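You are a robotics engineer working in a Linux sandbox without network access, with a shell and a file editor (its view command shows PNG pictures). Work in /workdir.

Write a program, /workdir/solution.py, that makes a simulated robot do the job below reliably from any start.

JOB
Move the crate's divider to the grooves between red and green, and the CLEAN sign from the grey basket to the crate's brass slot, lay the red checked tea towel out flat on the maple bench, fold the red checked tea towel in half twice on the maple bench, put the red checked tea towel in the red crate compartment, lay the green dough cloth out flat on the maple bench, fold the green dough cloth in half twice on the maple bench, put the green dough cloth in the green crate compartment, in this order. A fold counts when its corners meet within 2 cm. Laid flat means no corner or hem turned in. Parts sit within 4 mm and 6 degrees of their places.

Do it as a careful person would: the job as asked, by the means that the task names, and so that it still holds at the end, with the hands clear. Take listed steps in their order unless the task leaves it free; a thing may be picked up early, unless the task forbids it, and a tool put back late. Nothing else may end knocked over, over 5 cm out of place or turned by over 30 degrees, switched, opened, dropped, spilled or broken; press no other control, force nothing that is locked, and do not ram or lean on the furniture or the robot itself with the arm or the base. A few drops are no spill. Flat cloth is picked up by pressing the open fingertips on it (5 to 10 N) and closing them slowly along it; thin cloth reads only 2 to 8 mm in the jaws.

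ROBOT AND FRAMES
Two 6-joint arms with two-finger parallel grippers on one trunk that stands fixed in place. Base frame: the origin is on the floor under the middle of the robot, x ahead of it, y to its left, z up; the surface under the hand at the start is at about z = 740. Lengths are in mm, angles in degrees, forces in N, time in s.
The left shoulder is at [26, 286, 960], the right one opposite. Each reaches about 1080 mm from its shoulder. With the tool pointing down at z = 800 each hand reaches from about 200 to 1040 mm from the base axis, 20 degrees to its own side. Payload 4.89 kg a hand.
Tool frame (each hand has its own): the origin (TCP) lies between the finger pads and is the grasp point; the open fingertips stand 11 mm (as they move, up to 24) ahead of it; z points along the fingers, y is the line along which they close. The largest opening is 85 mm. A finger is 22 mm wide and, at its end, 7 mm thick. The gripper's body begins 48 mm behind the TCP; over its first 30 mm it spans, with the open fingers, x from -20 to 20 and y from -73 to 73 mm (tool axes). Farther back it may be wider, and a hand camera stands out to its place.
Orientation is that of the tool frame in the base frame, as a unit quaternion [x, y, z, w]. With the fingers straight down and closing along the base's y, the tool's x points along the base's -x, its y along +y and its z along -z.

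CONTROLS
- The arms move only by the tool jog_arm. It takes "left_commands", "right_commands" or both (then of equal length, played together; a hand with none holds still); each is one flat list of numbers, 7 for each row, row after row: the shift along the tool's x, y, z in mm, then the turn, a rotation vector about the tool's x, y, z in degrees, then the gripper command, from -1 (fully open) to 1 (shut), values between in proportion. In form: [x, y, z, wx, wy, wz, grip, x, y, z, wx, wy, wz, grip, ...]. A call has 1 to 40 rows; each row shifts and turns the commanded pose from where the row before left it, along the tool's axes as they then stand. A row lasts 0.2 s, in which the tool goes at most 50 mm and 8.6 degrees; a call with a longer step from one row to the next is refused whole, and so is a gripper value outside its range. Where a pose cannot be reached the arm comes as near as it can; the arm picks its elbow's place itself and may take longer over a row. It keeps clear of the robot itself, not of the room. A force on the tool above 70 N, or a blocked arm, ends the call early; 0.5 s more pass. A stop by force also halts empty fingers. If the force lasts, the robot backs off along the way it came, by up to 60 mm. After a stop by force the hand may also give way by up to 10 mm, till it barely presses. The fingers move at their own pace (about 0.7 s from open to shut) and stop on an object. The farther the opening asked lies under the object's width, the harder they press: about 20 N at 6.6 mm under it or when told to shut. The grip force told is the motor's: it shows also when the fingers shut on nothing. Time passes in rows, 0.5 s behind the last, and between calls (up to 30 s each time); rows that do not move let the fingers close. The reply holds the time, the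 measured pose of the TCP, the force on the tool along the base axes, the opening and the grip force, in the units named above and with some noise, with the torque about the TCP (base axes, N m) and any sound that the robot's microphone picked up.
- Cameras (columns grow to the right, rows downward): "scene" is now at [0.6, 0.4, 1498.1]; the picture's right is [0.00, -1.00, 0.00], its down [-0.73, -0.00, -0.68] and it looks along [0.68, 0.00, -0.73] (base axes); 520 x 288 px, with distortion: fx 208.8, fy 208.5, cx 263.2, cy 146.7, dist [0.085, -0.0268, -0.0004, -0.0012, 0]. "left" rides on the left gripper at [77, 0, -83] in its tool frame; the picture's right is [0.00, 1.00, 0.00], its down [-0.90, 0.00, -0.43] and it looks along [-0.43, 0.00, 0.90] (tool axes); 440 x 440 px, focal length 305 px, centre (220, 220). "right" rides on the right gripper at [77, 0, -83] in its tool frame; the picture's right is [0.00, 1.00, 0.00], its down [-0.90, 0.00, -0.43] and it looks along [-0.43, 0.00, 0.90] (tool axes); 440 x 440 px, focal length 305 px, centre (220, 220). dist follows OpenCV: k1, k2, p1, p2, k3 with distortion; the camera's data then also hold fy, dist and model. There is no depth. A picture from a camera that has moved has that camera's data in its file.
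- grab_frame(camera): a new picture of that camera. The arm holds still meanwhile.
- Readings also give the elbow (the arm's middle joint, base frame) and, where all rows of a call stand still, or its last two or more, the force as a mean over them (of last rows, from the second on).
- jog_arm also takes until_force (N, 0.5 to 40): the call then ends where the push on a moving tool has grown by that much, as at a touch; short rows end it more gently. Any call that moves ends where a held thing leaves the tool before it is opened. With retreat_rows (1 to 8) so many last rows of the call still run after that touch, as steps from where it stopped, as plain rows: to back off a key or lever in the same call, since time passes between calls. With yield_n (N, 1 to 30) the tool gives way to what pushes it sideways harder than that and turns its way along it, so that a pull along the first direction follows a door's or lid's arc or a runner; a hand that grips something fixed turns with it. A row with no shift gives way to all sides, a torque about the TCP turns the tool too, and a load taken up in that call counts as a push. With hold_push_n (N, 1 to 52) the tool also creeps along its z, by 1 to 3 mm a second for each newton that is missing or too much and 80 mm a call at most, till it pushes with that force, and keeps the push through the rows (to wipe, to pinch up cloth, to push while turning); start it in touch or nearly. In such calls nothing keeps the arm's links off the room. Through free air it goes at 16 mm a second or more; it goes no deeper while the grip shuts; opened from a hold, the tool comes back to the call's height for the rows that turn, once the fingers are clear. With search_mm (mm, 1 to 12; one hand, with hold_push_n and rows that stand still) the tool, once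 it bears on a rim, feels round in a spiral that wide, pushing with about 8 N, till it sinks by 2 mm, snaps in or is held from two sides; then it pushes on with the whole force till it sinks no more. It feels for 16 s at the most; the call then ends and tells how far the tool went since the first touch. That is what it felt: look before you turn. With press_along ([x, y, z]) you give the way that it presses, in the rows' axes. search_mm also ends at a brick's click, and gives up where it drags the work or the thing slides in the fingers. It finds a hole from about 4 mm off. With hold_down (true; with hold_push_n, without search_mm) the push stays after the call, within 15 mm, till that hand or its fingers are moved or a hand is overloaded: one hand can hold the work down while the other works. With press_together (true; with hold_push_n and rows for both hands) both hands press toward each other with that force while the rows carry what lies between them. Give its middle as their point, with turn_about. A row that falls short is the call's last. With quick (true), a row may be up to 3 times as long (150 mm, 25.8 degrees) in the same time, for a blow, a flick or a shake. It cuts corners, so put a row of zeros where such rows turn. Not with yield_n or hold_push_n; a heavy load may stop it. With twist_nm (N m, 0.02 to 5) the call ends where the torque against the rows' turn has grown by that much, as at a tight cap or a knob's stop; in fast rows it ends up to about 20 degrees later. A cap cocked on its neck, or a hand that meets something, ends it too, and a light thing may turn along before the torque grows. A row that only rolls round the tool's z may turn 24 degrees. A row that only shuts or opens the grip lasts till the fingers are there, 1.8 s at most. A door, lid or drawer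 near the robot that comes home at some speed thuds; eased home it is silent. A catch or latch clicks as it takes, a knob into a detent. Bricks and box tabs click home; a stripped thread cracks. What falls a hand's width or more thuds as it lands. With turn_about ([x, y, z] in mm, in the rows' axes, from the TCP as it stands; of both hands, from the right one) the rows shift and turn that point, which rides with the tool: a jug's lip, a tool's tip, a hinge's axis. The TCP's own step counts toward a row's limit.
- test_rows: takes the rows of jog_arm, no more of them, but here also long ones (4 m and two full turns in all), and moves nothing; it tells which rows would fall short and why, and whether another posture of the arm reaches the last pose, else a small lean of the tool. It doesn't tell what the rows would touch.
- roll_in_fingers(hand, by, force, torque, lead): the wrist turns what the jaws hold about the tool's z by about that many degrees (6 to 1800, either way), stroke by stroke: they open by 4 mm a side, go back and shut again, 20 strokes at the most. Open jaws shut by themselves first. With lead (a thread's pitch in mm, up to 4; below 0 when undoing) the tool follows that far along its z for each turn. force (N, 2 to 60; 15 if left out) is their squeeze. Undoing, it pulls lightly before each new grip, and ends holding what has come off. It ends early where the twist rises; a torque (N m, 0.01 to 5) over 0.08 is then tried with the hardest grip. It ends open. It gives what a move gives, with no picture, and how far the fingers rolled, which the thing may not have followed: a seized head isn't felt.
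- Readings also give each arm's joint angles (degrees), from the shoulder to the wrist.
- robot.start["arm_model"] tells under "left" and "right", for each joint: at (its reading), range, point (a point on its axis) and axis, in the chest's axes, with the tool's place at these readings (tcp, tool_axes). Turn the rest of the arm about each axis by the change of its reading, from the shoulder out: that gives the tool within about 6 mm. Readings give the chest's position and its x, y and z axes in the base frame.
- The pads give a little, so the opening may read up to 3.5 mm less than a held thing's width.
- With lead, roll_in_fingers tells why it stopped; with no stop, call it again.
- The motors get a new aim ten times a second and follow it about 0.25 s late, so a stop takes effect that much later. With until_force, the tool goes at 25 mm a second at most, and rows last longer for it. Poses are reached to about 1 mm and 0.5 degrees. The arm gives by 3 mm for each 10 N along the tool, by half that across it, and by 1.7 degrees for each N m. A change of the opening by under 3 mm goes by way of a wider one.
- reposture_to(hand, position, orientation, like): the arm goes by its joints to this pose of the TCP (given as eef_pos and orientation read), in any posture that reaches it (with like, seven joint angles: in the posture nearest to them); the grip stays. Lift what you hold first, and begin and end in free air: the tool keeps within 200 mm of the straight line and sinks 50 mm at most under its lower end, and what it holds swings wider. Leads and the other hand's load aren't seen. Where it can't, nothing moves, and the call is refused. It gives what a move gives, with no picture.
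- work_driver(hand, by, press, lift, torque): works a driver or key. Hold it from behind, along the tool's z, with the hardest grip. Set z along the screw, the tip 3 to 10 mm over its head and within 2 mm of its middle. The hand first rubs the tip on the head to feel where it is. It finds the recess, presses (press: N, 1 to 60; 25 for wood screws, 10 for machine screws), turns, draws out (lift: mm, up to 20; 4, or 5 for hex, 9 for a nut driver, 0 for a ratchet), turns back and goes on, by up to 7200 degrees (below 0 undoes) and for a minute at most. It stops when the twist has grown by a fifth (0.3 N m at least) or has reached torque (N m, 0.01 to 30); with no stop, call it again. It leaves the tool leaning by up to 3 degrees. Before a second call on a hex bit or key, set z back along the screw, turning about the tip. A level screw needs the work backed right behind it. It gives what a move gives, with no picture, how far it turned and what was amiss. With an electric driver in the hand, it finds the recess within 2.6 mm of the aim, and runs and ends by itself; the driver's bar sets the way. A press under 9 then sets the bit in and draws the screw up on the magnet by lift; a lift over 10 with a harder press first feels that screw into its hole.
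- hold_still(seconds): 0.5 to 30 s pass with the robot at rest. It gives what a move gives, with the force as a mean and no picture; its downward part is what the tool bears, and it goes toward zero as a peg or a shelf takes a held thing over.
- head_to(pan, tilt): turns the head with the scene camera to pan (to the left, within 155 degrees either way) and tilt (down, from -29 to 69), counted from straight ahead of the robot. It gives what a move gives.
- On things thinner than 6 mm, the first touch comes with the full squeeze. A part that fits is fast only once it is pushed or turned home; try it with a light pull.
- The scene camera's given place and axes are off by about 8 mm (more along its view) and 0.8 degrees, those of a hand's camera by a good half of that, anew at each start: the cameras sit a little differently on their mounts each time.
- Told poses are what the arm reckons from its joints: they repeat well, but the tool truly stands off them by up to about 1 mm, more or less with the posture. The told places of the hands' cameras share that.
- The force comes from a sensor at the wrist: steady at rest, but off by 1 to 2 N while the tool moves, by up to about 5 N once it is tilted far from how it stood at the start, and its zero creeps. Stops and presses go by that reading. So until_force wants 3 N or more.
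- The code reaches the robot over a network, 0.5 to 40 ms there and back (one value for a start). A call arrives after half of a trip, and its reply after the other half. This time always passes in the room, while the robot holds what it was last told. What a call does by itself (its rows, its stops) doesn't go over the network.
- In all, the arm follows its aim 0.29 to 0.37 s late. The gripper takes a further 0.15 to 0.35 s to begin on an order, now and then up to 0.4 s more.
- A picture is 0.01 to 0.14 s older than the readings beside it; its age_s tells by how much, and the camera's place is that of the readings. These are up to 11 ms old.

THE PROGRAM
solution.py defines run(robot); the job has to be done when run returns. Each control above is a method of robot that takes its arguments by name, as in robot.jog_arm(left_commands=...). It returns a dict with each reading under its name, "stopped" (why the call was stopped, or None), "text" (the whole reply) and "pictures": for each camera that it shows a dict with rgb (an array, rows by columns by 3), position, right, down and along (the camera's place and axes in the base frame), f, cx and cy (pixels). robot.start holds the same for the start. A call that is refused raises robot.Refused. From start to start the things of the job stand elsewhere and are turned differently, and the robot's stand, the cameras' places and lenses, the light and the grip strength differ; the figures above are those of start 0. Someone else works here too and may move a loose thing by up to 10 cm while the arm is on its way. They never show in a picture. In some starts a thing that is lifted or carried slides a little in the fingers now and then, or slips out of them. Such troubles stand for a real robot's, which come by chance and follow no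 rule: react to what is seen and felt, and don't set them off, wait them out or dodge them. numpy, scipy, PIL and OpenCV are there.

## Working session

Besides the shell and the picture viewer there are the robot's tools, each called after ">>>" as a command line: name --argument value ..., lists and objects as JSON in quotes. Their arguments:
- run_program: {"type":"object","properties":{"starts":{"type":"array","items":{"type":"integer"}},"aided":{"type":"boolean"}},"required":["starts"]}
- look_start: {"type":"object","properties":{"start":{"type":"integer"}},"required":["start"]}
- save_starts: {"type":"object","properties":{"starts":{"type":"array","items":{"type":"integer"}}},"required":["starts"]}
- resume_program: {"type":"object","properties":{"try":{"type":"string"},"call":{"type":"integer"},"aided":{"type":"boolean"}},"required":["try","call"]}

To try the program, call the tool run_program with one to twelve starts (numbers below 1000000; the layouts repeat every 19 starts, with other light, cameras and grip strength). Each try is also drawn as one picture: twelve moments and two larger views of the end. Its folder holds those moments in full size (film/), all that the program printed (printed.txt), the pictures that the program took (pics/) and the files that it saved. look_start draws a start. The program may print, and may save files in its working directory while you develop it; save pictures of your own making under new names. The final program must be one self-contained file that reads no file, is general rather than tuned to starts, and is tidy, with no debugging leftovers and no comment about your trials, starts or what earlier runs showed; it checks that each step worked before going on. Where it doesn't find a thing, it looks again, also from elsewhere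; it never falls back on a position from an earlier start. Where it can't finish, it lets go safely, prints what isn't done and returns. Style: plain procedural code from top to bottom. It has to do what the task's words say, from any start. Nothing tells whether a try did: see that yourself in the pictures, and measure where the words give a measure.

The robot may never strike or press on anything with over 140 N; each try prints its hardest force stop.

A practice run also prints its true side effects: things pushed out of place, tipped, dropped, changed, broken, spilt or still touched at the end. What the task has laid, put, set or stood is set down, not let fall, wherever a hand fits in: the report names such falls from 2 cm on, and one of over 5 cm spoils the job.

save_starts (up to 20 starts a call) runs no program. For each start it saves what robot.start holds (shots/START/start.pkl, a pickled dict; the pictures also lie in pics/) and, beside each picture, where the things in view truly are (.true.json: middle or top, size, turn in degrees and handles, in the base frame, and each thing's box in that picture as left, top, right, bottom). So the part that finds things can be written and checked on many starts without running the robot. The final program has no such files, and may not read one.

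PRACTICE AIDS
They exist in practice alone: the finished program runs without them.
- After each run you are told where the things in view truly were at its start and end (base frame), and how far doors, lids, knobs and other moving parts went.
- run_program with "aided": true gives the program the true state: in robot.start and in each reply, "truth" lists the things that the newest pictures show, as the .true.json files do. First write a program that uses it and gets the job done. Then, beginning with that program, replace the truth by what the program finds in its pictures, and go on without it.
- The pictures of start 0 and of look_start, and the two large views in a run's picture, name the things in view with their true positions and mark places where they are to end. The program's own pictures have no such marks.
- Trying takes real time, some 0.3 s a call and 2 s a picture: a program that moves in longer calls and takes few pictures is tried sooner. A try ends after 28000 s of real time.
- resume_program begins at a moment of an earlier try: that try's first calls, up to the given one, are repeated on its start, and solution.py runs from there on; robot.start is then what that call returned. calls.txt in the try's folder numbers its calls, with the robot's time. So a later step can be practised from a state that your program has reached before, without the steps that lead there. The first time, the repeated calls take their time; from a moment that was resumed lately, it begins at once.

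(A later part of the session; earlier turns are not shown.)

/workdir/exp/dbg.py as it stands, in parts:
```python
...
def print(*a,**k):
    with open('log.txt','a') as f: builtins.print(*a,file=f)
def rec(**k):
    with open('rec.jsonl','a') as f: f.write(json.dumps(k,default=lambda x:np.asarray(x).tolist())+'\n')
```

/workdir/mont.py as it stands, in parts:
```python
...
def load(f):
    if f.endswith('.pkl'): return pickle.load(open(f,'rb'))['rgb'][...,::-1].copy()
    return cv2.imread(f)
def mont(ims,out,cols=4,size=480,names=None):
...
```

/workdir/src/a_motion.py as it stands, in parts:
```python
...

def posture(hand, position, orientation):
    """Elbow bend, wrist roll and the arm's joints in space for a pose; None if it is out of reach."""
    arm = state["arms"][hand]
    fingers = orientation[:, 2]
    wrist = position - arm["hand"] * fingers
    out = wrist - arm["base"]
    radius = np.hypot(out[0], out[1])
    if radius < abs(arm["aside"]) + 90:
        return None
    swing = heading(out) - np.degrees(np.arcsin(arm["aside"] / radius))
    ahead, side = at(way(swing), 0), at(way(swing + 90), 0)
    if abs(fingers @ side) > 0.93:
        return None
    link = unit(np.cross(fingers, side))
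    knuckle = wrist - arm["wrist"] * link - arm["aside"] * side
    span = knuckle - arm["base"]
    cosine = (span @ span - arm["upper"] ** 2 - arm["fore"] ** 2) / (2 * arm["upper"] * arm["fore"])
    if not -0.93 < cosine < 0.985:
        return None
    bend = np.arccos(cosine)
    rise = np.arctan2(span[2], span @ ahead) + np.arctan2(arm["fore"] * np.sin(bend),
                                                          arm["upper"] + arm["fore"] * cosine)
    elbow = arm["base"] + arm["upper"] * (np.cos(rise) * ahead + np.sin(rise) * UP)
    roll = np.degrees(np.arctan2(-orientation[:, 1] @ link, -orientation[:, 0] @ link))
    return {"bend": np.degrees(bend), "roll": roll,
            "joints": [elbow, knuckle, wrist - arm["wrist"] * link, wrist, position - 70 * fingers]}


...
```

>>> run_program --starts '[0,19,38,57,76,95,114,133,152,171,190,209]' --aided true

```text
start 0: the program ran to its end; ended at 218 s after 153 calls; force stops 0; side effects: none; picture: runs/008_start0/film.png
truly, at the start (base frame, mm): linen crate middle [734.0, -473.0, 765.0], turned 109.0 degrees; crate divider middle [576.0, -529.0, 779.0], turned 109.0 degrees; clean sign middle [436.0, 289.0, 781.0], turned -86.0 degrees; red checked tea towel middle [717.0, 308.0, 759.0], its own corners [[808.0, 422.0, 746.0], [613.0, 412.0, 768.0], [653.0, 195.0, 747.0], [811.0, 207.0, 749.0]], 32% lying open; maple bench top [810.0, -10.0, 740.0], turned 90.0 degrees; red crate compartment top [641.0, -506.0, 746.0], turned 109.0 degrees; green dough cloth middle [545.0, 298.0, 758.0], its own corners [[617.0, 385.0, 767.0], [445.0, 386.0, 753.0], [459.0, 193.0, 745.0], [645.0, 208.0, 745.0]], 45% lying open; green crate compartment top [827.0, -440.0, 746.0], turned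 109.0 degrees; grey wash basket middle [629.0, 302.0, 767.0], turned -86.0 degrees
truly, at the end (base frame, mm): linen crate middle [744.0, -486.0, 765.0], turned 106.0 degrees; crate divider middle [583.0, -531.0, 779.0], turned 106.0 degrees; clean sign middle [436.0, 289.0, 781.0], turned -86.0 degrees; red checked tea towel middle [733.0, -75.0, 741.0], its own corners [[917.0, 103.0, 741.0], [627.0, 159.0, 741.0], [562.0, -254.0, 741.0], [850.0, -297.0, 742.0]], 99% lying open; maple bench top [810.0, -10.0, 740.0], turned 90.0 degrees; green dough cloth middle [547.0, 298.0, 758.0], its own corners [[636.0, 390.0, 745.0], [445.0, 386.0, 753.0], [460.0, 193.0, 745.0], [654.0, 211.0, 745.0]], 49% lying open; green crate compartment top [840.0, -458.0, 746.0], turned 106.0 degrees; grey wash basket middle [629.0, 302.0, 767.0], turned -86.0 degrees

start 19: the program ran to its end; ended at 231 s after 156 calls; force stops 0; side effects: none; picture: runs/008_start19/film.png
truly, at the start (base frame, mm): linen crate middle [734.0, -473.0, 765.0], turned 109.0 degrees; crate divider middle [576.0, -529.0, 779.0], turned 109.0 degrees; clean sign middle [436.0, 289.0, 781.0], turned -86.0 degrees; red checked tea towel middle [717.0, 308.0, 759.0], its own corners [[808.0, 422.0, 746.0], [613.0, 412.0, 768.0], [653.0, 195.0, 747.0], [811.0, 207.0, 749.0]], 32% lying open; maple bench top [810.0, -10.0, 740.0], turned 90.0 degrees; red crate compartment top [641.0, -506.0, 746.0], turned 109.0 degrees; green dough cloth middle [545.0, 298.0, 758.0], its own corners [[617.0, 385.0, 767.0], [445.0, 386.0, 753.0], [459.0, 193.0, 745.0], [645.0, 208.0, 745.0]], 45% lying open; green crate compartment top [827.0, -440.0, 746.0], turned 109.0 degrees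; grey wash basket middle [629.0, 302.0, 767.0], turned -86.0 degrees
truly, at the end (base frame, mm): linen crate middle [738.0, -478.0, 765.0], turned 108.0 degrees; clean sign middle [436.0, 289.0, 781.0], turned -86.0 degrees; red checked tea towel middle [754.0, -70.0, 743.0], its own corners [[919.0, 128.0, 741.0], [690.0, 147.0, 741.0], [672.0, -248.0, 747.0], [865.0, -268.0, 741.0]], 87% lying open; maple bench top [810.0, -10.0, 740.0], turned 90.0 degrees; green dough cloth middle [548.0, 297.0, 758.0], its own corners [[640.0, 390.0, 745.0], [445.0, 386.0, 753.0], [460.0, 193.0, 745.0], [655.0, 210.0, 745.0]], 49% lying open; green crate compartment top [833.0, -447.0, 746.0], turned 108.0 degrees; grey wash basket middle [629.0, 302.0, 767.0], turned -86.0 degrees

start 38: the program ran to its end; ended at 232 s after 154 calls; force stops 1, the hardest at 81 N; side effects: none; picture: runs/008_start38/film.png
truly, at the start (base frame, mm): linen crate middle [734.0, -473.0, 765.0], turned 109.0 degrees; crate divider middle [576.0, -529.0, 779.0], turned 109.0 degrees; clean sign middle [436.0, 289.0, 781.0], turned -86.0 degrees; red checked tea towel middle [717.0, 308.0, 759.0], its own corners [[808.0, 422.0, 746.0], [613.0, 412.0, 768.0], [653.0, 195.0, 747.0], [811.0, 207.0, 749.0]], 32% lying open; maple bench top [810.0, -10.0, 740.0], turned 90.0 degrees; red crate compartment top [641.0, -506.0, 746.0], turned 109.0 degrees; green dough cloth middle [545.0, 298.0, 758.0], its own corners [[617.0, 385.0, 767.0], [445.0, 386.0, 753.0], [459.0, 193.0, 745.0], [645.0, 208.0, 745.0]], 45% lying open; grey wash basket middle [629.0, 302.0, 767.0], turned -86.0 degrees
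truly, at the end (base frame, mm): linen crate middle [740.0, -490.0, 765.0], turned 105.0 degrees; crate divider middle [578.0, -535.0, 779.0], turned 105.0 degrees; clean sign middle [436.0, 289.0, 781.0], turned -86.0 degrees; red checked tea towel middle [719.0, -102.0, 742.0], its own corners [[899.0, 90.0, 741.0], [646.0, 116.0, 741.0], [549.0, -283.0, 741.0], [836.0, -324.0, 749.0]], 99% lying open; maple bench top [810.0, -10.0, 740.0], turned 90.0 degrees; red crate compartment top [645.0, -516.0, 746.0], turned 105.0 degrees; green dough cloth middle [547.0, 298.0, 758.0], its own corners [[639.0, 390.0, 745.0], [445.0, 386.0, 753.0], [460.0, 193.0, 745.0], [655.0, 211.0, 745.0]], 49% lying open; green crate compartment top [836.0, -464.0, 746.0], turned 105.0 degrees; grey wash basket middle [629.0, 302.0, 767.0], turned -86.0 degrees

start 57: the program ran to its end; ended at 229 s after 157 calls; force stops 0; side effects: none; picture: runs/008_start57/film.png
truly, at the start (base frame, mm): linen crate middle [734.0, -473.0, 765.0], turned 109.0 degrees; crate divider middle [576.0, -529.0, 779.0], turned 109.0 degrees; clean sign middle [436.0, 289.0, 781.0], turned -86.0 degrees; red checked tea towel middle [717.0, 308.0, 759.0], its own corners [[808.0, 422.0, 746.0], [613.0, 412.0, 768.0], [653.0, 195.0, 747.0], [811.0, 207.0, 749.0]], 32% lying open; maple bench top [810.0, -10.0, 740.0], turned 90.0 degrees; red crate compartment top [641.0, -506.0, 746.0], turned 109.0 degrees; green dough cloth middle [545.0, 298.0, 758.0], its own corners [[617.0, 385.0, 767.0], [445.0, 386.0, 753.0], [459.0, 193.0, 745.0], [645.0, 208.0, 745.0]], 45% lying open; green crate compartment top [827.0, -440.0, 746.0], turned 109.0 degrees; grey wash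 basket middle [629.0, 302.0, 767.0], turned -86.0 degrees
truly, at the end (base frame, mm): linen crate middle [735.0, -476.0, 765.0], turned 109.0 degrees; crate divider middle [576.0, -530.0, 779.0], turned 109.0 degrees; red checked tea towel middle [778.0, -78.0, 742.0], its own corners [[968.0, 89.0, 741.0], [701.0, 165.0, 741.0], [641.0, -234.0, 741.0], [843.0, -281.0, 741.0]], 94% lying open; maple bench top [810.0, -10.0, 740.0], turned 90.0 degrees; green dough cloth middle [547.0, 298.0, 758.0], its own corners [[638.0, 389.0, 745.0], [445.0, 386.0, 753.0], [460.0, 193.0, 745.0], [655.0, 211.0, 745.0]], 49% lying open; green crate compartment top [829.0, -444.0, 746.0], turned 109.0 degrees; grey wash basket middle [629.0, 302.0, 767.0], turned -86.0 degrees

start 76: the program ran to its end; ended at 37 s after 16 calls; force stops 0; side effects: none; picture: runs/008_start76/film.png
truly, at the start (base frame, mm): linen crate middle [734.0, -473.0, 765.0], turned 109.0 degrees; crate divider middle [576.0, -529.0, 779.0], turned 109.0 degrees; clean sign middle [436.0, 289.0, 781.0], turned -86.0 degrees; red checked tea towel middle [717.0, 308.0, 759.0], its own corners [[808.0, 422.0, 746.0], [613.0, 412.0, 768.0], [653.0, 195.0, 747.0], [811.0, 207.0, 749.0]], 32% lying open; maple bench top [810.0, -10.0, 740.0], turned 90.0 degrees; red crate compartment top [641.0, -506.0, 746.0], turned 109.0 degrees; green dough cloth middle [545.0, 298.0, 758.0], its own corners [[617.0, 385.0, 767.0], [445.0, 386.0, 753.0], [459.0, 193.0, 745.0], [645.0, 208.0, 745.0]], 45% lying open; green crate compartment top [827.0, -440.0, 746.0], turned 109.0 degrees; grey wash basket middle [629.0, 302.0, 767.0], turned -86.0 degrees
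truly, at the end (base frame, mm): linen crate middle [734.0, -473.0, 765.0], turned 109.0 degrees; crate divider middle [576.0, -529.0, 779.0], turned 109.0 degrees; clean sign middle [436.0, 289.0, 781.0], turned -86.0 degrees; red checked tea towel middle [514.0, -64.0, 747.0], its own corners [[671.0, 127.0, 741.0], [478.0, 138.0, 743.0], [444.0, -240.0, 742.0], [579.0, -196.0, 746.0]], 66% lying open; maple bench top [810.0, -10.0, 740.0], turned 90.0 degrees; red crate compartment top [641.0, -506.0, 746.0], turned 109.0 degrees; green dough cloth middle [547.0, 297.0, 758.0], its own corners [[635.0, 389.0, 745.0], [445.0, 386.0, 753.0], [459.0, 193.0, 745.0], [655.0, 210.0, 745.0]], 49% lying open; green crate compartment top [827.0, -440.0, 746.0], turned 109.0 degrees; grey wash basket middle [629.0, 302.0, 767.0], turned -86.0 degrees

start 95: the program ran to its end; ended at 186 s after 123 calls; force stops 0; side effects: none; picture: runs/008_start95/film.png
truly, at the start (base frame, mm): linen crate middle [734.0, -473.0, 765.0], turned 109.0 degrees; crate divider middle [576.0, -529.0, 779.0], turned 109.0 degrees; clean sign middle [436.0, 290.0, 781.0], turned -86.0 degrees; red checked tea towel middle [717.0, 308.0, 759.0], its own corners [[808.0, 423.0, 746.0], [613.0, 412.0, 768.0], [653.0, 195.0, 747.0], [811.0, 207.0, 749.0]], 32% lying open; maple bench top [810.0, -10.0, 740.0], turned 90.0 degrees; red crate compartment top [641.0, -506.0, 746.0], turned 109.0 degrees; green dough cloth middle [545.0, 298.0, 758.0], its own corners [[617.0, 385.0, 767.0], [445.0, 386.0, 753.0], [459.0, 193.0, 745.0], [645.0, 208.0, 745.0]], 45% lying open; green crate compartment top [828.0, -440.0, 746.0], turned 109.0 degrees; grey wash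 basket middle [629.0, 302.0, 767.0], turned -86.0 degrees
truly, at the end (base frame, mm): linen crate middle [734.0, -473.0, 765.0], turned 109.0 degrees; crate divider middle [576.0, -529.0, 779.0], turned 109.0 degrees; clean sign middle [436.0, 290.0, 781.0], turned -86.0 degrees; red checked tea towel middle [724.0, -87.0, 743.0], its own corners [[889.0, 104.0, 743.0], [602.0, 135.0, 741.0], [625.0, -270.0, 741.0], [832.0, -263.0, 741.0]], 86% lying open; maple bench top [810.0, -10.0, 740.0], turned 90.0 degrees; red crate compartment top [641.0, -506.0, 746.0], turned 109.0 degrees; green dough cloth middle [547.0, 298.0, 758.0], its own corners [[635.0, 392.0, 745.0], [445.0, 386.0, 753.0], [460.0, 193.0, 745.0], [655.0, 211.0, 745.0]], 49% lying open; green crate compartment top [828.0, -440.0, 746.0], turned 109.0 degrees; grey wash basket middle [629.0, 302.0, 767.0], turned -86.0 degrees

start 114: the program ran to its end; ended at 220 s after 157 calls; force stops 0; side effects: none; picture: runs/008_start114/film.png
truly, at the start (base frame, mm): linen crate middle [734.0, -473.0, 765.0], turned 109.0 degrees; crate divider middle [576.0, -529.0, 779.0], turned 109.0 degrees; clean sign middle [436.0, 290.0, 781.0], turned -86.0 degrees; red checked tea towel middle [717.0, 308.0, 759.0], its own corners [[808.0, 423.0, 746.0], [613.0, 412.0, 768.0], [653.0, 195.0, 747.0], [811.0, 207.0, 749.0]], 32% lying open; maple bench top [810.0, -10.0, 740.0], turned 90.0 degrees; red crate compartment top [641.0, -506.0, 746.0], turned 109.0 degrees; green dough cloth middle [545.0, 298.0, 758.0], its own corners [[617.0, 385.0, 767.0], [445.0, 386.0, 753.0], [459.0, 193.0, 745.0], [645.0, 208.0, 745.0]], 45% lying open; green crate compartment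 top [828.0, -440.0, 746.0], turned 109.0 degrees; grey wash basket middle [629.0, 302.0, 767.0], turned -86.0 degrees
truly, at the end (base frame, mm): linen crate middle [734.0, -474.0, 765.0], turned 109.0 degrees; red checked tea towel middle [755.0, -71.0, 742.0], its own corners [[940.0, 111.0, 741.0], [650.0, 164.0, 741.0], [637.0, -241.0, 741.0], [858.0, -275.0, 741.0]], 96% lying open; maple bench top [810.0, -10.0, 740.0], turned 90.0 degrees; green dough cloth middle [547.0, 298.0, 758.0], its own corners [[634.0, 395.0, 745.0], [445.0, 386.0, 753.0], [460.0, 193.0, 745.0], [655.0, 210.0, 745.0]], 50% lying open; green crate compartment top [828.0, -441.0, 746.0], turned 109.0 degrees; grey wash basket middle [629.0, 302.0, 767.0], turned -86.0 degrees

start 133: the program ran to its end; ended at 228 s after 152 calls; force stops 0; side effects: none; picture: runs/008_start133/film.png
truly, at the start (base frame, mm): linen crate middle [734.0, -473.0, 765.0], turned 109.0 degrees; crate divider middle [576.0, -529.0, 779.0], turned 109.0 degrees; clean sign middle [436.0, 289.0, 781.0], turned -86.0 degrees; red checked tea towel middle [717.0, 308.0, 759.0], its own corners [[808.0, 422.0, 746.0], [613.0, 412.0, 768.0], [653.0, 195.0, 747.0], [811.0, 207.0, 749.0]], 32% lying open; maple bench top [810.0, -10.0, 740.0], turned 90.0 degrees; red crate compartment top [641.0, -506.0, 746.0], turned 109.0 degrees; green dough cloth middle [545.0, 298.0, 758.0], its own corners [[617.0, 385.0, 767.0], [445.0, 386.0, 753.0], [459.0, 193.0, 745.0], [645.0, 208.0, 745.0]], 45% lying open; green crate compartment top [827.0, -440.0, 746.0], turned 109.0 degrees; grey wash basket middle [629.0, 302.0, 767.0], turned -86.0 degrees
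truly, at the end (base frame, mm): linen crate middle [737.0, -478.0, 765.0], turned 108.0 degrees; crate divider middle [578.0, -531.0, 779.0], turned 108.0 degrees; red checked tea towel middle [733.0, -102.0, 742.0], its own corners [[927.0, 55.0, 742.0], [658.0, 142.0, 741.0], [538.0, -254.0, 743.0], [812.0, -309.0, 750.0]], 98% lying open; maple bench top [810.0, -10.0, 740.0], turned 90.0 degrees; red crate compartment top [643.0, -509.0, 746.0], turned 108.0 degrees; green dough cloth middle [548.0, 297.0, 758.0], its own corners [[637.0, 391.0, 745.0], [445.0, 386.0, 753.0], [459.0, 193.0, 745.0], [656.0, 210.0, 745.0]], 49% lying open; green crate compartment top [831.0, -446.0, 746.0], turned 108.0 degrees; grey wash basket middle [629.0, 302.0, 767.0], turned -86.0 degrees

start 152: the program ran to its end; ended at 217 s after 157 calls; force stops 2, the hardest at 90 N; side effects: none; picture: runs/008_start152/film.png
truly, at the start (base frame, mm): linen crate middle [734.0, -473.0, 765.0], turned 109.0 degrees; crate divider middle [576.0, -529.0, 779.0], turned 109.0 degrees; clean sign middle [436.0, 289.0, 781.0], turned -86.0 degrees; red checked tea towel middle [717.0, 308.0, 759.0], its own corners [[808.0, 422.0, 746.0], [613.0, 412.0, 768.0], [653.0, 195.0, 747.0], [811.0, 207.0, 749.0]], 32% lying open; maple bench top [810.0, -10.0, 740.0], turned 90.0 degrees; red crate compartment top [641.0, -506.0, 746.0], turned 109.0 degrees; green dough cloth middle [545.0, 298.0, 758.0], its own corners [[617.0, 385.0, 767.0], [445.0, 386.0, 753.0], [459.0, 193.0, 745.0], [645.0, 208.0, 745.0]], 45% lying open; green crate compartment top [827.0, -440.0, 746.0], turned 109.0 degrees; grey wash basket middle [629.0, 302.0, 767.0], turned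 -86.0 degrees
truly, at the end (base frame, mm): linen crate middle [747.0, -444.0, 765.0], turned 110.0 degrees; crate divider middle [589.0, -500.0, 779.0], turned 110.0 degrees; clean sign middle [436.0, 289.0, 781.0], turned -86.0 degrees; red checked tea towel middle [746.0, -86.0, 744.0], its own corners [[871.0, 122.0, 741.0], [675.0, 125.0, 742.0], [678.0, -265.0, 742.0], [854.0, -264.0, 741.0]], 78% lying open; maple bench top [810.0, -10.0, 740.0], turned 90.0 degrees; red crate compartment top [654.0, -478.0, 746.0], turned 110.0 degrees; green dough cloth middle [548.0, 298.0, 758.0], its own corners [[642.0, 392.0, 745.0], [445.0, 386.0, 753.0], [460.0, 193.0, 745.0], [655.0, 210.0, 745.0]], 49% lying open; green crate compartment top [840.0, -410.0, 746.0], turned 110.0 degrees; grey wash basket middle [629.0, 302.0, 767.0], turned -86.0 degrees

start 171: the program ran to its end; ended at 43 s after 16 calls; force stops 0; side effects: none; picture: runs/008_start171/film.png
truly, at the start (base frame, mm): linen crate middle [734.0, -473.0, 765.0], turned 109.0 degrees; crate divider middle [576.0, -529.0, 779.0], turned 109.0 degrees; clean sign middle [436.0, 290.0, 781.0], turned -86.0 degrees; red checked tea towel middle [717.0, 308.0, 759.0], its own corners [[808.0, 423.0, 746.0], [613.0, 412.0, 768.0], [653.0, 195.0, 747.0], [811.0, 207.0, 749.0]], 32% lying open; maple bench top [810.0, -10.0, 740.0], turned 90.0 degrees; red crate compartment top [641.0, -506.0, 746.0], turned 109.0 degrees; green dough cloth middle [545.0, 298.0, 758.0], its own corners [[617.0, 385.0, 767.0], [445.0, 386.0, 753.0], [459.0, 193.0, 745.0], [645.0, 208.0, 745.0]], 45% lying open; green crate compartment top [828.0, -440.0, 746.0], turned 109.0 degrees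; grey wash basket middle [629.0, 302.0, 767.0], turned -86.0 degrees
truly, at the end (base frame, mm): linen crate middle [734.0, -473.0, 765.0], turned 109.0 degrees; crate divider middle [576.0, -529.0, 779.0], turned 109.0 degrees; clean sign middle [436.0, 290.0, 781.0], turned -86.0 degrees; red checked tea towel middle [514.0, -60.0, 747.0], its own corners [[671.0, 136.0, 741.0], [479.0, 139.0, 742.0], [429.0, -244.0, 742.0], [589.0, -221.0, 744.0]], 70% lying open; maple bench top [810.0, -10.0, 740.0], turned 90.0 degrees; red crate compartment top [641.0, -506.0, 746.0], turned 109.0 degrees; green dough cloth middle [547.0, 298.0, 758.0], its own corners [[637.0, 389.0, 745.0], [445.0, 386.0, 753.0], [459.0, 193.0, 745.0], [655.0, 211.0, 745.0]], 49% lying open; green crate compartment top [828.0, -440.0, 746.0], turned 109.0 degrees; grey wash basket middle [629.0, 302.0, 767.0], turned -86.0 degrees

start 190: the program ran to its end; ended at 39 s after 16 calls; force stops 0; side effects: none; picture: runs/008_start190/film.png
truly, at the start (base frame, mm): linen crate middle [734.0, -473.0, 765.0], turned 109.0 degrees; crate divider middle [576.0, -529.0, 779.0], turned 109.0 degrees; clean sign middle [436.0, 290.0, 781.0], turned -86.0 degrees; red checked tea towel middle [717.0, 308.0, 759.0], its own corners [[808.0, 423.0, 746.0], [613.0, 412.0, 768.0], [653.0, 195.0, 747.0], [811.0, 207.0, 749.0]], 32% lying open; maple bench top [810.0, -10.0, 740.0], turned 90.0 degrees; red crate compartment top [641.0, -506.0, 746.0], turned 109.0 degrees; green dough cloth middle [545.0, 298.0, 758.0], its own corners [[617.0, 385.0, 767.0], [445.0, 386.0, 753.0], [459.0, 193.0, 745.0], [645.0, 208.0, 745.0]], 45% lying open; green crate compartment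 top [828.0, -440.0, 746.0], turned 109.0 degrees; grey wash basket middle [629.0, 302.0, 767.0], turned -86.0 degrees
truly, at the end (base frame, mm): linen crate middle [734.0, -473.0, 765.0], turned 109.0 degrees; crate divider middle [576.0, -529.0, 779.0], turned 109.0 degrees; clean sign middle [436.0, 290.0, 781.0], turned -86.0 degrees; red checked tea towel middle [510.0, -67.0, 746.0], its own corners [[669.0, 128.0, 741.0], [476.0, 138.0, 743.0], [426.0, -247.0, 745.0], [627.0, -238.0, 745.0]], 73% lying open; maple bench top [810.0, -10.0, 740.0], turned 90.0 degrees; red crate compartment top [641.0, -506.0, 746.0], turned 109.0 degrees; green dough cloth middle [548.0, 297.0, 757.0], its own corners [[637.0, 393.0, 745.0], [445.0, 386.0, 753.0], [459.0, 192.0, 745.0], [660.0, 212.0, 745.0]], 50% lying open; green crate compartment top [828.0, -440.0, 746.0], turned 109.0 degrees; grey wash basket middle [629.0, 302.0, 767.0], turned -86.0 degrees

start 209: the program ran to its end; ended at 235 s after 151 calls; force stops 1, the hardest at 70 N; side effects: none; picture: runs/008_start209/film.png
truly, at the start (base frame, mm): linen crate middle [734.0, -473.0, 765.0], turned 109.0 degrees; crate divider middle [576.0, -529.0, 779.0], turned 109.0 degrees; clean sign middle [436.0, 289.0, 781.0], turned -86.0 degrees; red checked tea towel middle [717.0, 308.0, 759.0], its own corners [[808.0, 422.0, 746.0], [613.0, 412.0, 768.0], [653.0, 195.0, 747.0], [811.0, 207.0, 749.0]], 32% lying open; maple bench top [810.0, -10.0, 740.0], turned 90.0 degrees; red crate compartment top [641.0, -506.0, 746.0], turned 109.0 degrees; green dough cloth middle [545.0, 298.0, 758.0], its own corners [[617.0, 385.0, 767.0], [445.0, 386.0, 753.0], [459.0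, 193.0, 745.0], [645.0, 208.0, 745.0]], 45% lying open; green crate compartment top [827.0, -440.0, 746.0], turned 109.0 degrees; grey wash basket middle [629.0, 302.0, 767.0], turned -86.0 degrees
truly, at the end (base frame, mm): linen crate middle [738.0, -497.0, 765.0], turned 107.0 degrees; crate divider middle [578.0, -545.0, 779.0], turned 107.0 degrees; red checked tea towel middle [727.0, -110.0, 742.0], its own corners [[926.0, 53.0, 741.0], [652.0, 135.0, 741.0], [537.0, -264.0, 745.0], [788.0, -324.0, 743.0]], 98% lying open; maple bench top [810.0, -10.0, 740.0], turned 90.0 degrees; red crate compartment top [644.0, -525.0, 746.0], turned 107.0 degrees; green dough cloth middle [548.0, 297.0, 758.0], its own corners [[643.0, 389.0, 745.0], [445.0, 386.0, 753.0], [459.0, 193.0, 745.0], [655.0, 209.0, 745.0]], 49% lying open; green crate compartment top [834.0, -468.0, 746.0], turned 107.0 degrees; grey wash basket middle [629.0, 302.0, 767.0], turned -86.0 degrees
```

```bash
cd /workdir; python3 - <<'EOF'
import json,glob,numpy as np
R=[]
for f in sorted(glob.glob('runs/008_*/rec.jsonl')):
    r=[dict(json.loads(l),run=f.split('/')[1]) for l in open(f)]; R+=r; print(f[14:-10],len(r),end='; ')
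print()
for r in R: r['ok']=r['c'][2][2]>755 and r['o2']>0.5
for key in ('w','steps','push','ang','off','lat','k','h'):
    print(key,{v:'%d/%d'%(sum(r['ok'] for r in R if r[key]==v),sum(r[key]==v for r in R)) for v in sorted({r[key] for r in R})})
for r in R:
    if not r['ok']: print(r['run'][9:],*[f'{k}={r[k]}' for k in ('k','h','w','steps','push','ang','off','lat','o1','o2','z1','n')])
EOF
```

```text
0 16; 114 16; 133 16; 152 16; 19 16; 209 16; 38 16; 57 16; 95 12; 
w {28: '24/32', 36: '32/36', 44: '20/20', 54: '46/52'}
steps {3: '55/62', 8: '67/78'}
push {4: '41/48', 7: '39/44', 10: '42/48'}
ang {0: '78/84', 45: '25/32', 90: '19/24'}
off {-6.0: '40/45', 3.0: '44/51', 9.0: '38/44'}
lat {9.0: '55/64', 16.0: '67/76'}
k {0: '16/18', 1: '16/18', 2: '17/18', 3: '17/18', 4: '15/18', 5: '16/18', 6: '13/16', 7: '12/16'}
h {'left': '61/70', 'right': '61/70'}
0 k=6 h=left w=54 steps=8 push=10 ang=0 off=-6.0 lat=16.0 o1=23.6 o2=0.0 z1=765.5 n=123
0 k=6 h=right w=54 steps=8 push=10 ang=45 off=9.0 lat=16.0 o1=29.2 o2=0.0 z1=765.1 n=123
0 k=7 h=left w=36 steps=3 push=7 ang=45 off=9.0 lat=9.0 o1=0.8 o2=0.0 z1=765.6 n=140
114 k=3 h=right w=54 steps=8 push=4 ang=90 off=9.0 lat=9.0 o1=0.0 o2=0.0 z1=766.6 n=76
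114 k=6 h=right w=28 steps=8 push=4 ang=90 off=-6.0 lat=9.0 o1=0.0 o2=0.0 z1=767.1 n=127
133 k=7 h=right w=54 steps=3 push=10 ang=90 off=3.0 lat=9.0 o1=3.5 o2=1.1 z1=768.8 n=139
152 k=1 h=left w=28 steps=3 push=7 ang=0 off=3.0 lat=9.0 o1=0.0 o2=0.0 z1=765.3 n=42
152 k=7 h=right w=28 steps=3 push=10 ang=90 off=-6.0 lat=9.0 o1=49.0 o2=22.7 z1=771.4 n=144
19 k=4 h=left w=28 steps=8 push=4 ang=0 off=3.0 lat=9.0 o1=0.0 o2=0.0 z1=765.1 n=92
19 k=4 h=right w=28 steps=8 push=4 ang=90 off=9.0 lat=16.0 o1=0.0 o2=0.0 z1=765.4 n=92
19 k=5 h=right w=28 steps=8 push=4 ang=0 off=-6.0 lat=16.0 o1=0.0 o2=0.0 z1=765.7 n=109
19 k=7 h=right w=54 steps=8 push=7 ang=0 off=3.0 lat=9.0 o1=7.5 o2=0.0 z1=766.2 n=143
209 k=0 h=left w=28 steps=3 push=10 ang=45 off=3.0 lat=16.0 o1=1.1 o2=1.1 z1=765.6 n=19
209 k=0 h=right w=28 steps=3 push=10 ang=0 off=3.0 lat=9.0 o1=0.0 o2=0.0 z1=765.2 n=19
209 k=1 h=left w=36 steps=8 push=7 ang=45 off=-6.0 lat=16.0 o1=1.1 o2=0.0 z1=765.8 n=36
38 k=2 h=left w=36 steps=8 push=4 ang=45 off=3.0 lat=16.0 o1=0.0 o2=0.0 z1=766.1 n=56
38 k=4 h=left w=36 steps=3 push=7 ang=45 off=9.0 lat=16.0 o1=0.4 o2=0.4 z1=766.2 n=90
38 k=5 h=left w=54 steps=8 push=4 ang=45 off=9.0 lat=16.0 o1=0.0 o2=0.0 z1=766.2 n=107
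```

```bash
cd /workdir
python3 - <<'EOF'
import json,glob,numpy as np,sys
sys.path.insert(0,'.'); from mont import *
R=[]
for f in sorted(glob.glob('runs/008_*/rec.jsonl')):
    R+=[dict(json.loads(l),run=f.split('/')[1]) for l in open(f)]
for r in R: r['ok']=r['c'][2][2]>755 and r['o2']>0.5
Q=sorted([r for r in R if r['ok'] and r['ang']==0 and r['k']<6],key=lambda r:(r['press'],r['w'],r['off']))
import itertools
for key,grp in itertools.groupby(Q,key=lambda r:(r['press'],r['w'],r['off'])):
    out=[]
    for r in grp:
        c=np.array(r['c']); d=np.array(r['d'])
        out.append('[o%.1f z%+d rel%+d,%d sm%+d]'%(r['o2'],c[2,2]-791,(c[3,:2]-c[0,:2])@d+14,c[3,2]-741,(c[4,:2]-c[3,:2])@d))
    print(key,*out)
ims=[];names=[]
S=[r for r in Q if r['w'] in(36,44)]
for r in S[::max(1,len(S)//10)][:10]:
    o=0 if r['h']=='right' else -1
    for n in (r['n'],r['n']+3,r['n3'],r['n4']):
        ims.append(load('runs/%s/p%03d_%s.pkl'%(r['run'],n+o,r['h']))[110:350,100:340]); names.append('p%d w%d off%d lat%d'%(r['press'],r['w'],r['off'],r['lat']))
mont(ims,'v/m.png',8,240,names)
EOF
```

```text
(0, 28, 3.0) [o2.2 z-19 rel-6,0 sm-11] [o2.5 z-28 rel+4,0 sm-16] [o2.0 z-6 rel+4,0 sm-19] [o1.5 z-23 rel-11,0 sm-12] [o1.9 z-6 rel+0,0 sm-22]
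(0, 28, 9.0) [o2.4 z-10 rel-10,0 sm-13] [o2.1 z-24 rel-3,0 sm-15] [o1.9 z-14 rel-2,3 sm-13] [o2.2 z-22 rel-2,0 sm-18]
(0, 36, -6.0) [o2.7 z-3 rel-6,4 sm-18] [o2.7 z-4 rel-9,1 sm-20] [o2.7 z-9 rel+2,0 sm-16]
(0, 36, 3.0) [o1.8 z-4 rel+7,0 sm-21] [o2.1 z-9 rel-15,0 sm-15] [o2.4 z-17 rel-8,0 sm-18] [o2.7 z-14 rel+1,0 sm-20] [o2.9 z-27 rel+7,0 sm-19]
(0, 36, 9.0) [o2.4 z-15 rel-5,0 sm-13] [o2.8 z-18 rel-9,0 sm-17] [o2.8 z-13 rel-2,70 sm-27] [o2.4 z-18 rel-7,0 sm-14]
(0, 44, -6.0) [o2.4 z-18 rel-2,0 sm-37] [o2.7 z-10 rel-5,1 sm-29]
(0, 44, 9.0) [o2.4 z-27 rel-3,0 sm-8] [o2.4 z-15 rel-9,1 sm-20]
(0, 54, -6.0) [o11.2 z-2 rel-1,0 sm-17] [o2.4 z-2 rel+5,1 sm-21] [o2.8 z-3 rel+22,0 sm-23] [o2.5 z-7 rel+3,0 sm-20] [o3.2 z+5 rel-4,0 sm-23] [o2.4 z-16 rel-14,0 sm-3]
(0, 54, 3.0) [o2.7 z-21 rel+3,0 sm-14] [o2.9 z-29 rel+13,0 sm-19] [o2.4 z-12 rel-2,0 sm-25] [o2.8 z-14 rel-9,1 sm-3] [o2.8 z-18 rel+2,3 sm-18] [o3.2 z-13 rel-11,0 sm-17] [o2.7 z-22 rel-12,0 sm-23]
(0, 54, 9.0) [o11.5 z-20 rel-12,2 sm-15] [o2.4 z-14 rel+7,0 sm-22] [o2.8 z-11 rel+2,0 sm-22] [o10.0 z-13 rel-7,1 sm-12] [o2.4 z-19 rel+3,0 sm-11]
(2, 28, -6.0) [o1.8 z+10 rel-6,1 sm-14] [o1.5 z-8 rel+4,0 sm-14] [o2.0 z+10 rel-8,7 sm-12]
(2, 28, 9.0) [o2.4 z-9 rel-8,0 sm-12]
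(2, 36, -6.0) [o2.5 z-5 rel-6,0 sm-10]
(2, 36, 3.0) [o2.4 z-12 rel-15,0 sm-2] [o2.4 z-7 rel-9,0 sm-16]
(2, 44, -6.0) [o2.4 z-5 rel-9,1 sm-10] [o2.5 z-2 rel-8,0 sm-13]
(2, 44, 3.0) [o2.4 z-12 rel-4,0 sm-13]
(2, 44, 9.0) [o2.4 z-15 rel-1,0 sm-10] [o2.4 z-15 rel+0,0 sm-16] [o2.4 z-15 rel+0,0 sm-10]
(2, 54, -6.0) [o1.9 z-16 rel-8,1 sm-14] [o2.5 z-6 rel-6,0 sm-22] [o2.4 z+2 rel-6,2 sm-21] [o2.7 z-7 rel+0,3 sm-22]
(2, 54, 3.0) [o2.8 z-15 rel-1,0 sm-17] [o2.8 z-16 rel-4,0 sm-12] [o2.5 z-9 rel+3,4 sm-25] [o2.4 z-13 rel-5,0 sm-7]
(2, 54, 9.0) [o2.8 z-16 rel-1,0 sm-24] [o1.9 z-19 rel-6,0 sm-9]
```

View /workdir/v/m.png

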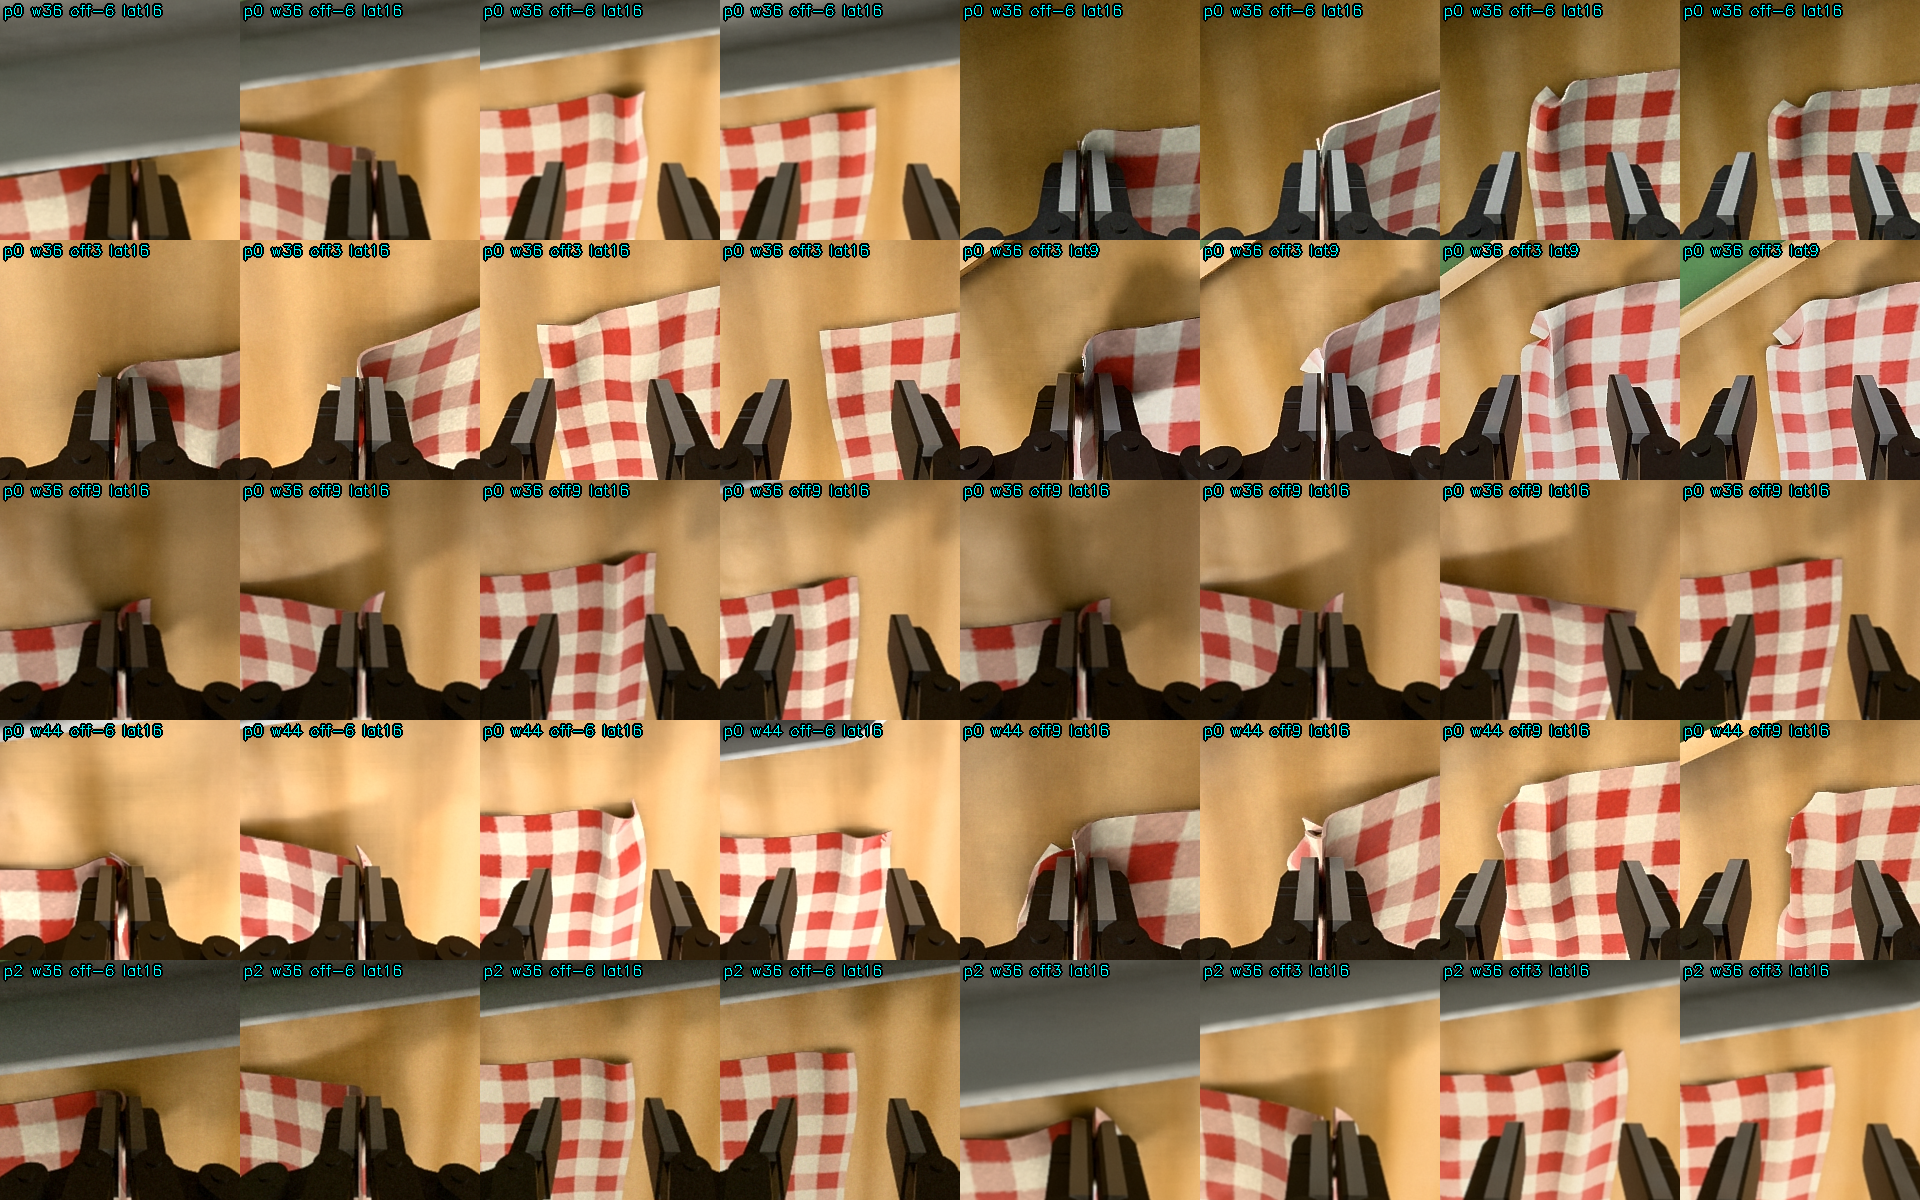

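```bash
cd /workdir; python3 - <<'EOF'
import json,glob,numpy as np,sys,pickle
sys.path.insert(0,'.'); from mont import *
ims=[];names=[]
for f in sorted(glob.glob('runs/008_*/rec.jsonl')):
    R=[json.loads(l) for l in open(f)]
    for h in ('left','right'):
        Q=[r for r in R if r['h']==h]
        for r in Q:
            p=pickle.load(open(f.replace('rec.jsonl','p%03d_%s.pkl'%(r['n4']-(h=='left'),h)),'rb'))
            d=np.array(r['c'][4])-p['position']; z=d@p['along']; u=220+p['f']*(d@p['right'])/z; v=220+p['f']*(d@p['down'])/z
            im=cv2.getRectSubPix(p['rgb'][...,::-1].copy(),(120,120),(u,v+10))
            cv2.putText(im,'s%d P%d r%d l%d'%(r['steps'],r['push'],r['press'],r['lat']),(2,30),0,.42,(0,0,0),1)
            ims.append(im); names.append('a%d w%d o%d'%(r['ang'],r['w'],r['off']))
        for _ in range(8-len(Q)): ims.append(im*0); names.append('')
mont(ims,'v/m.png',16,124,names)
EOF
```

```text
(no output)
```

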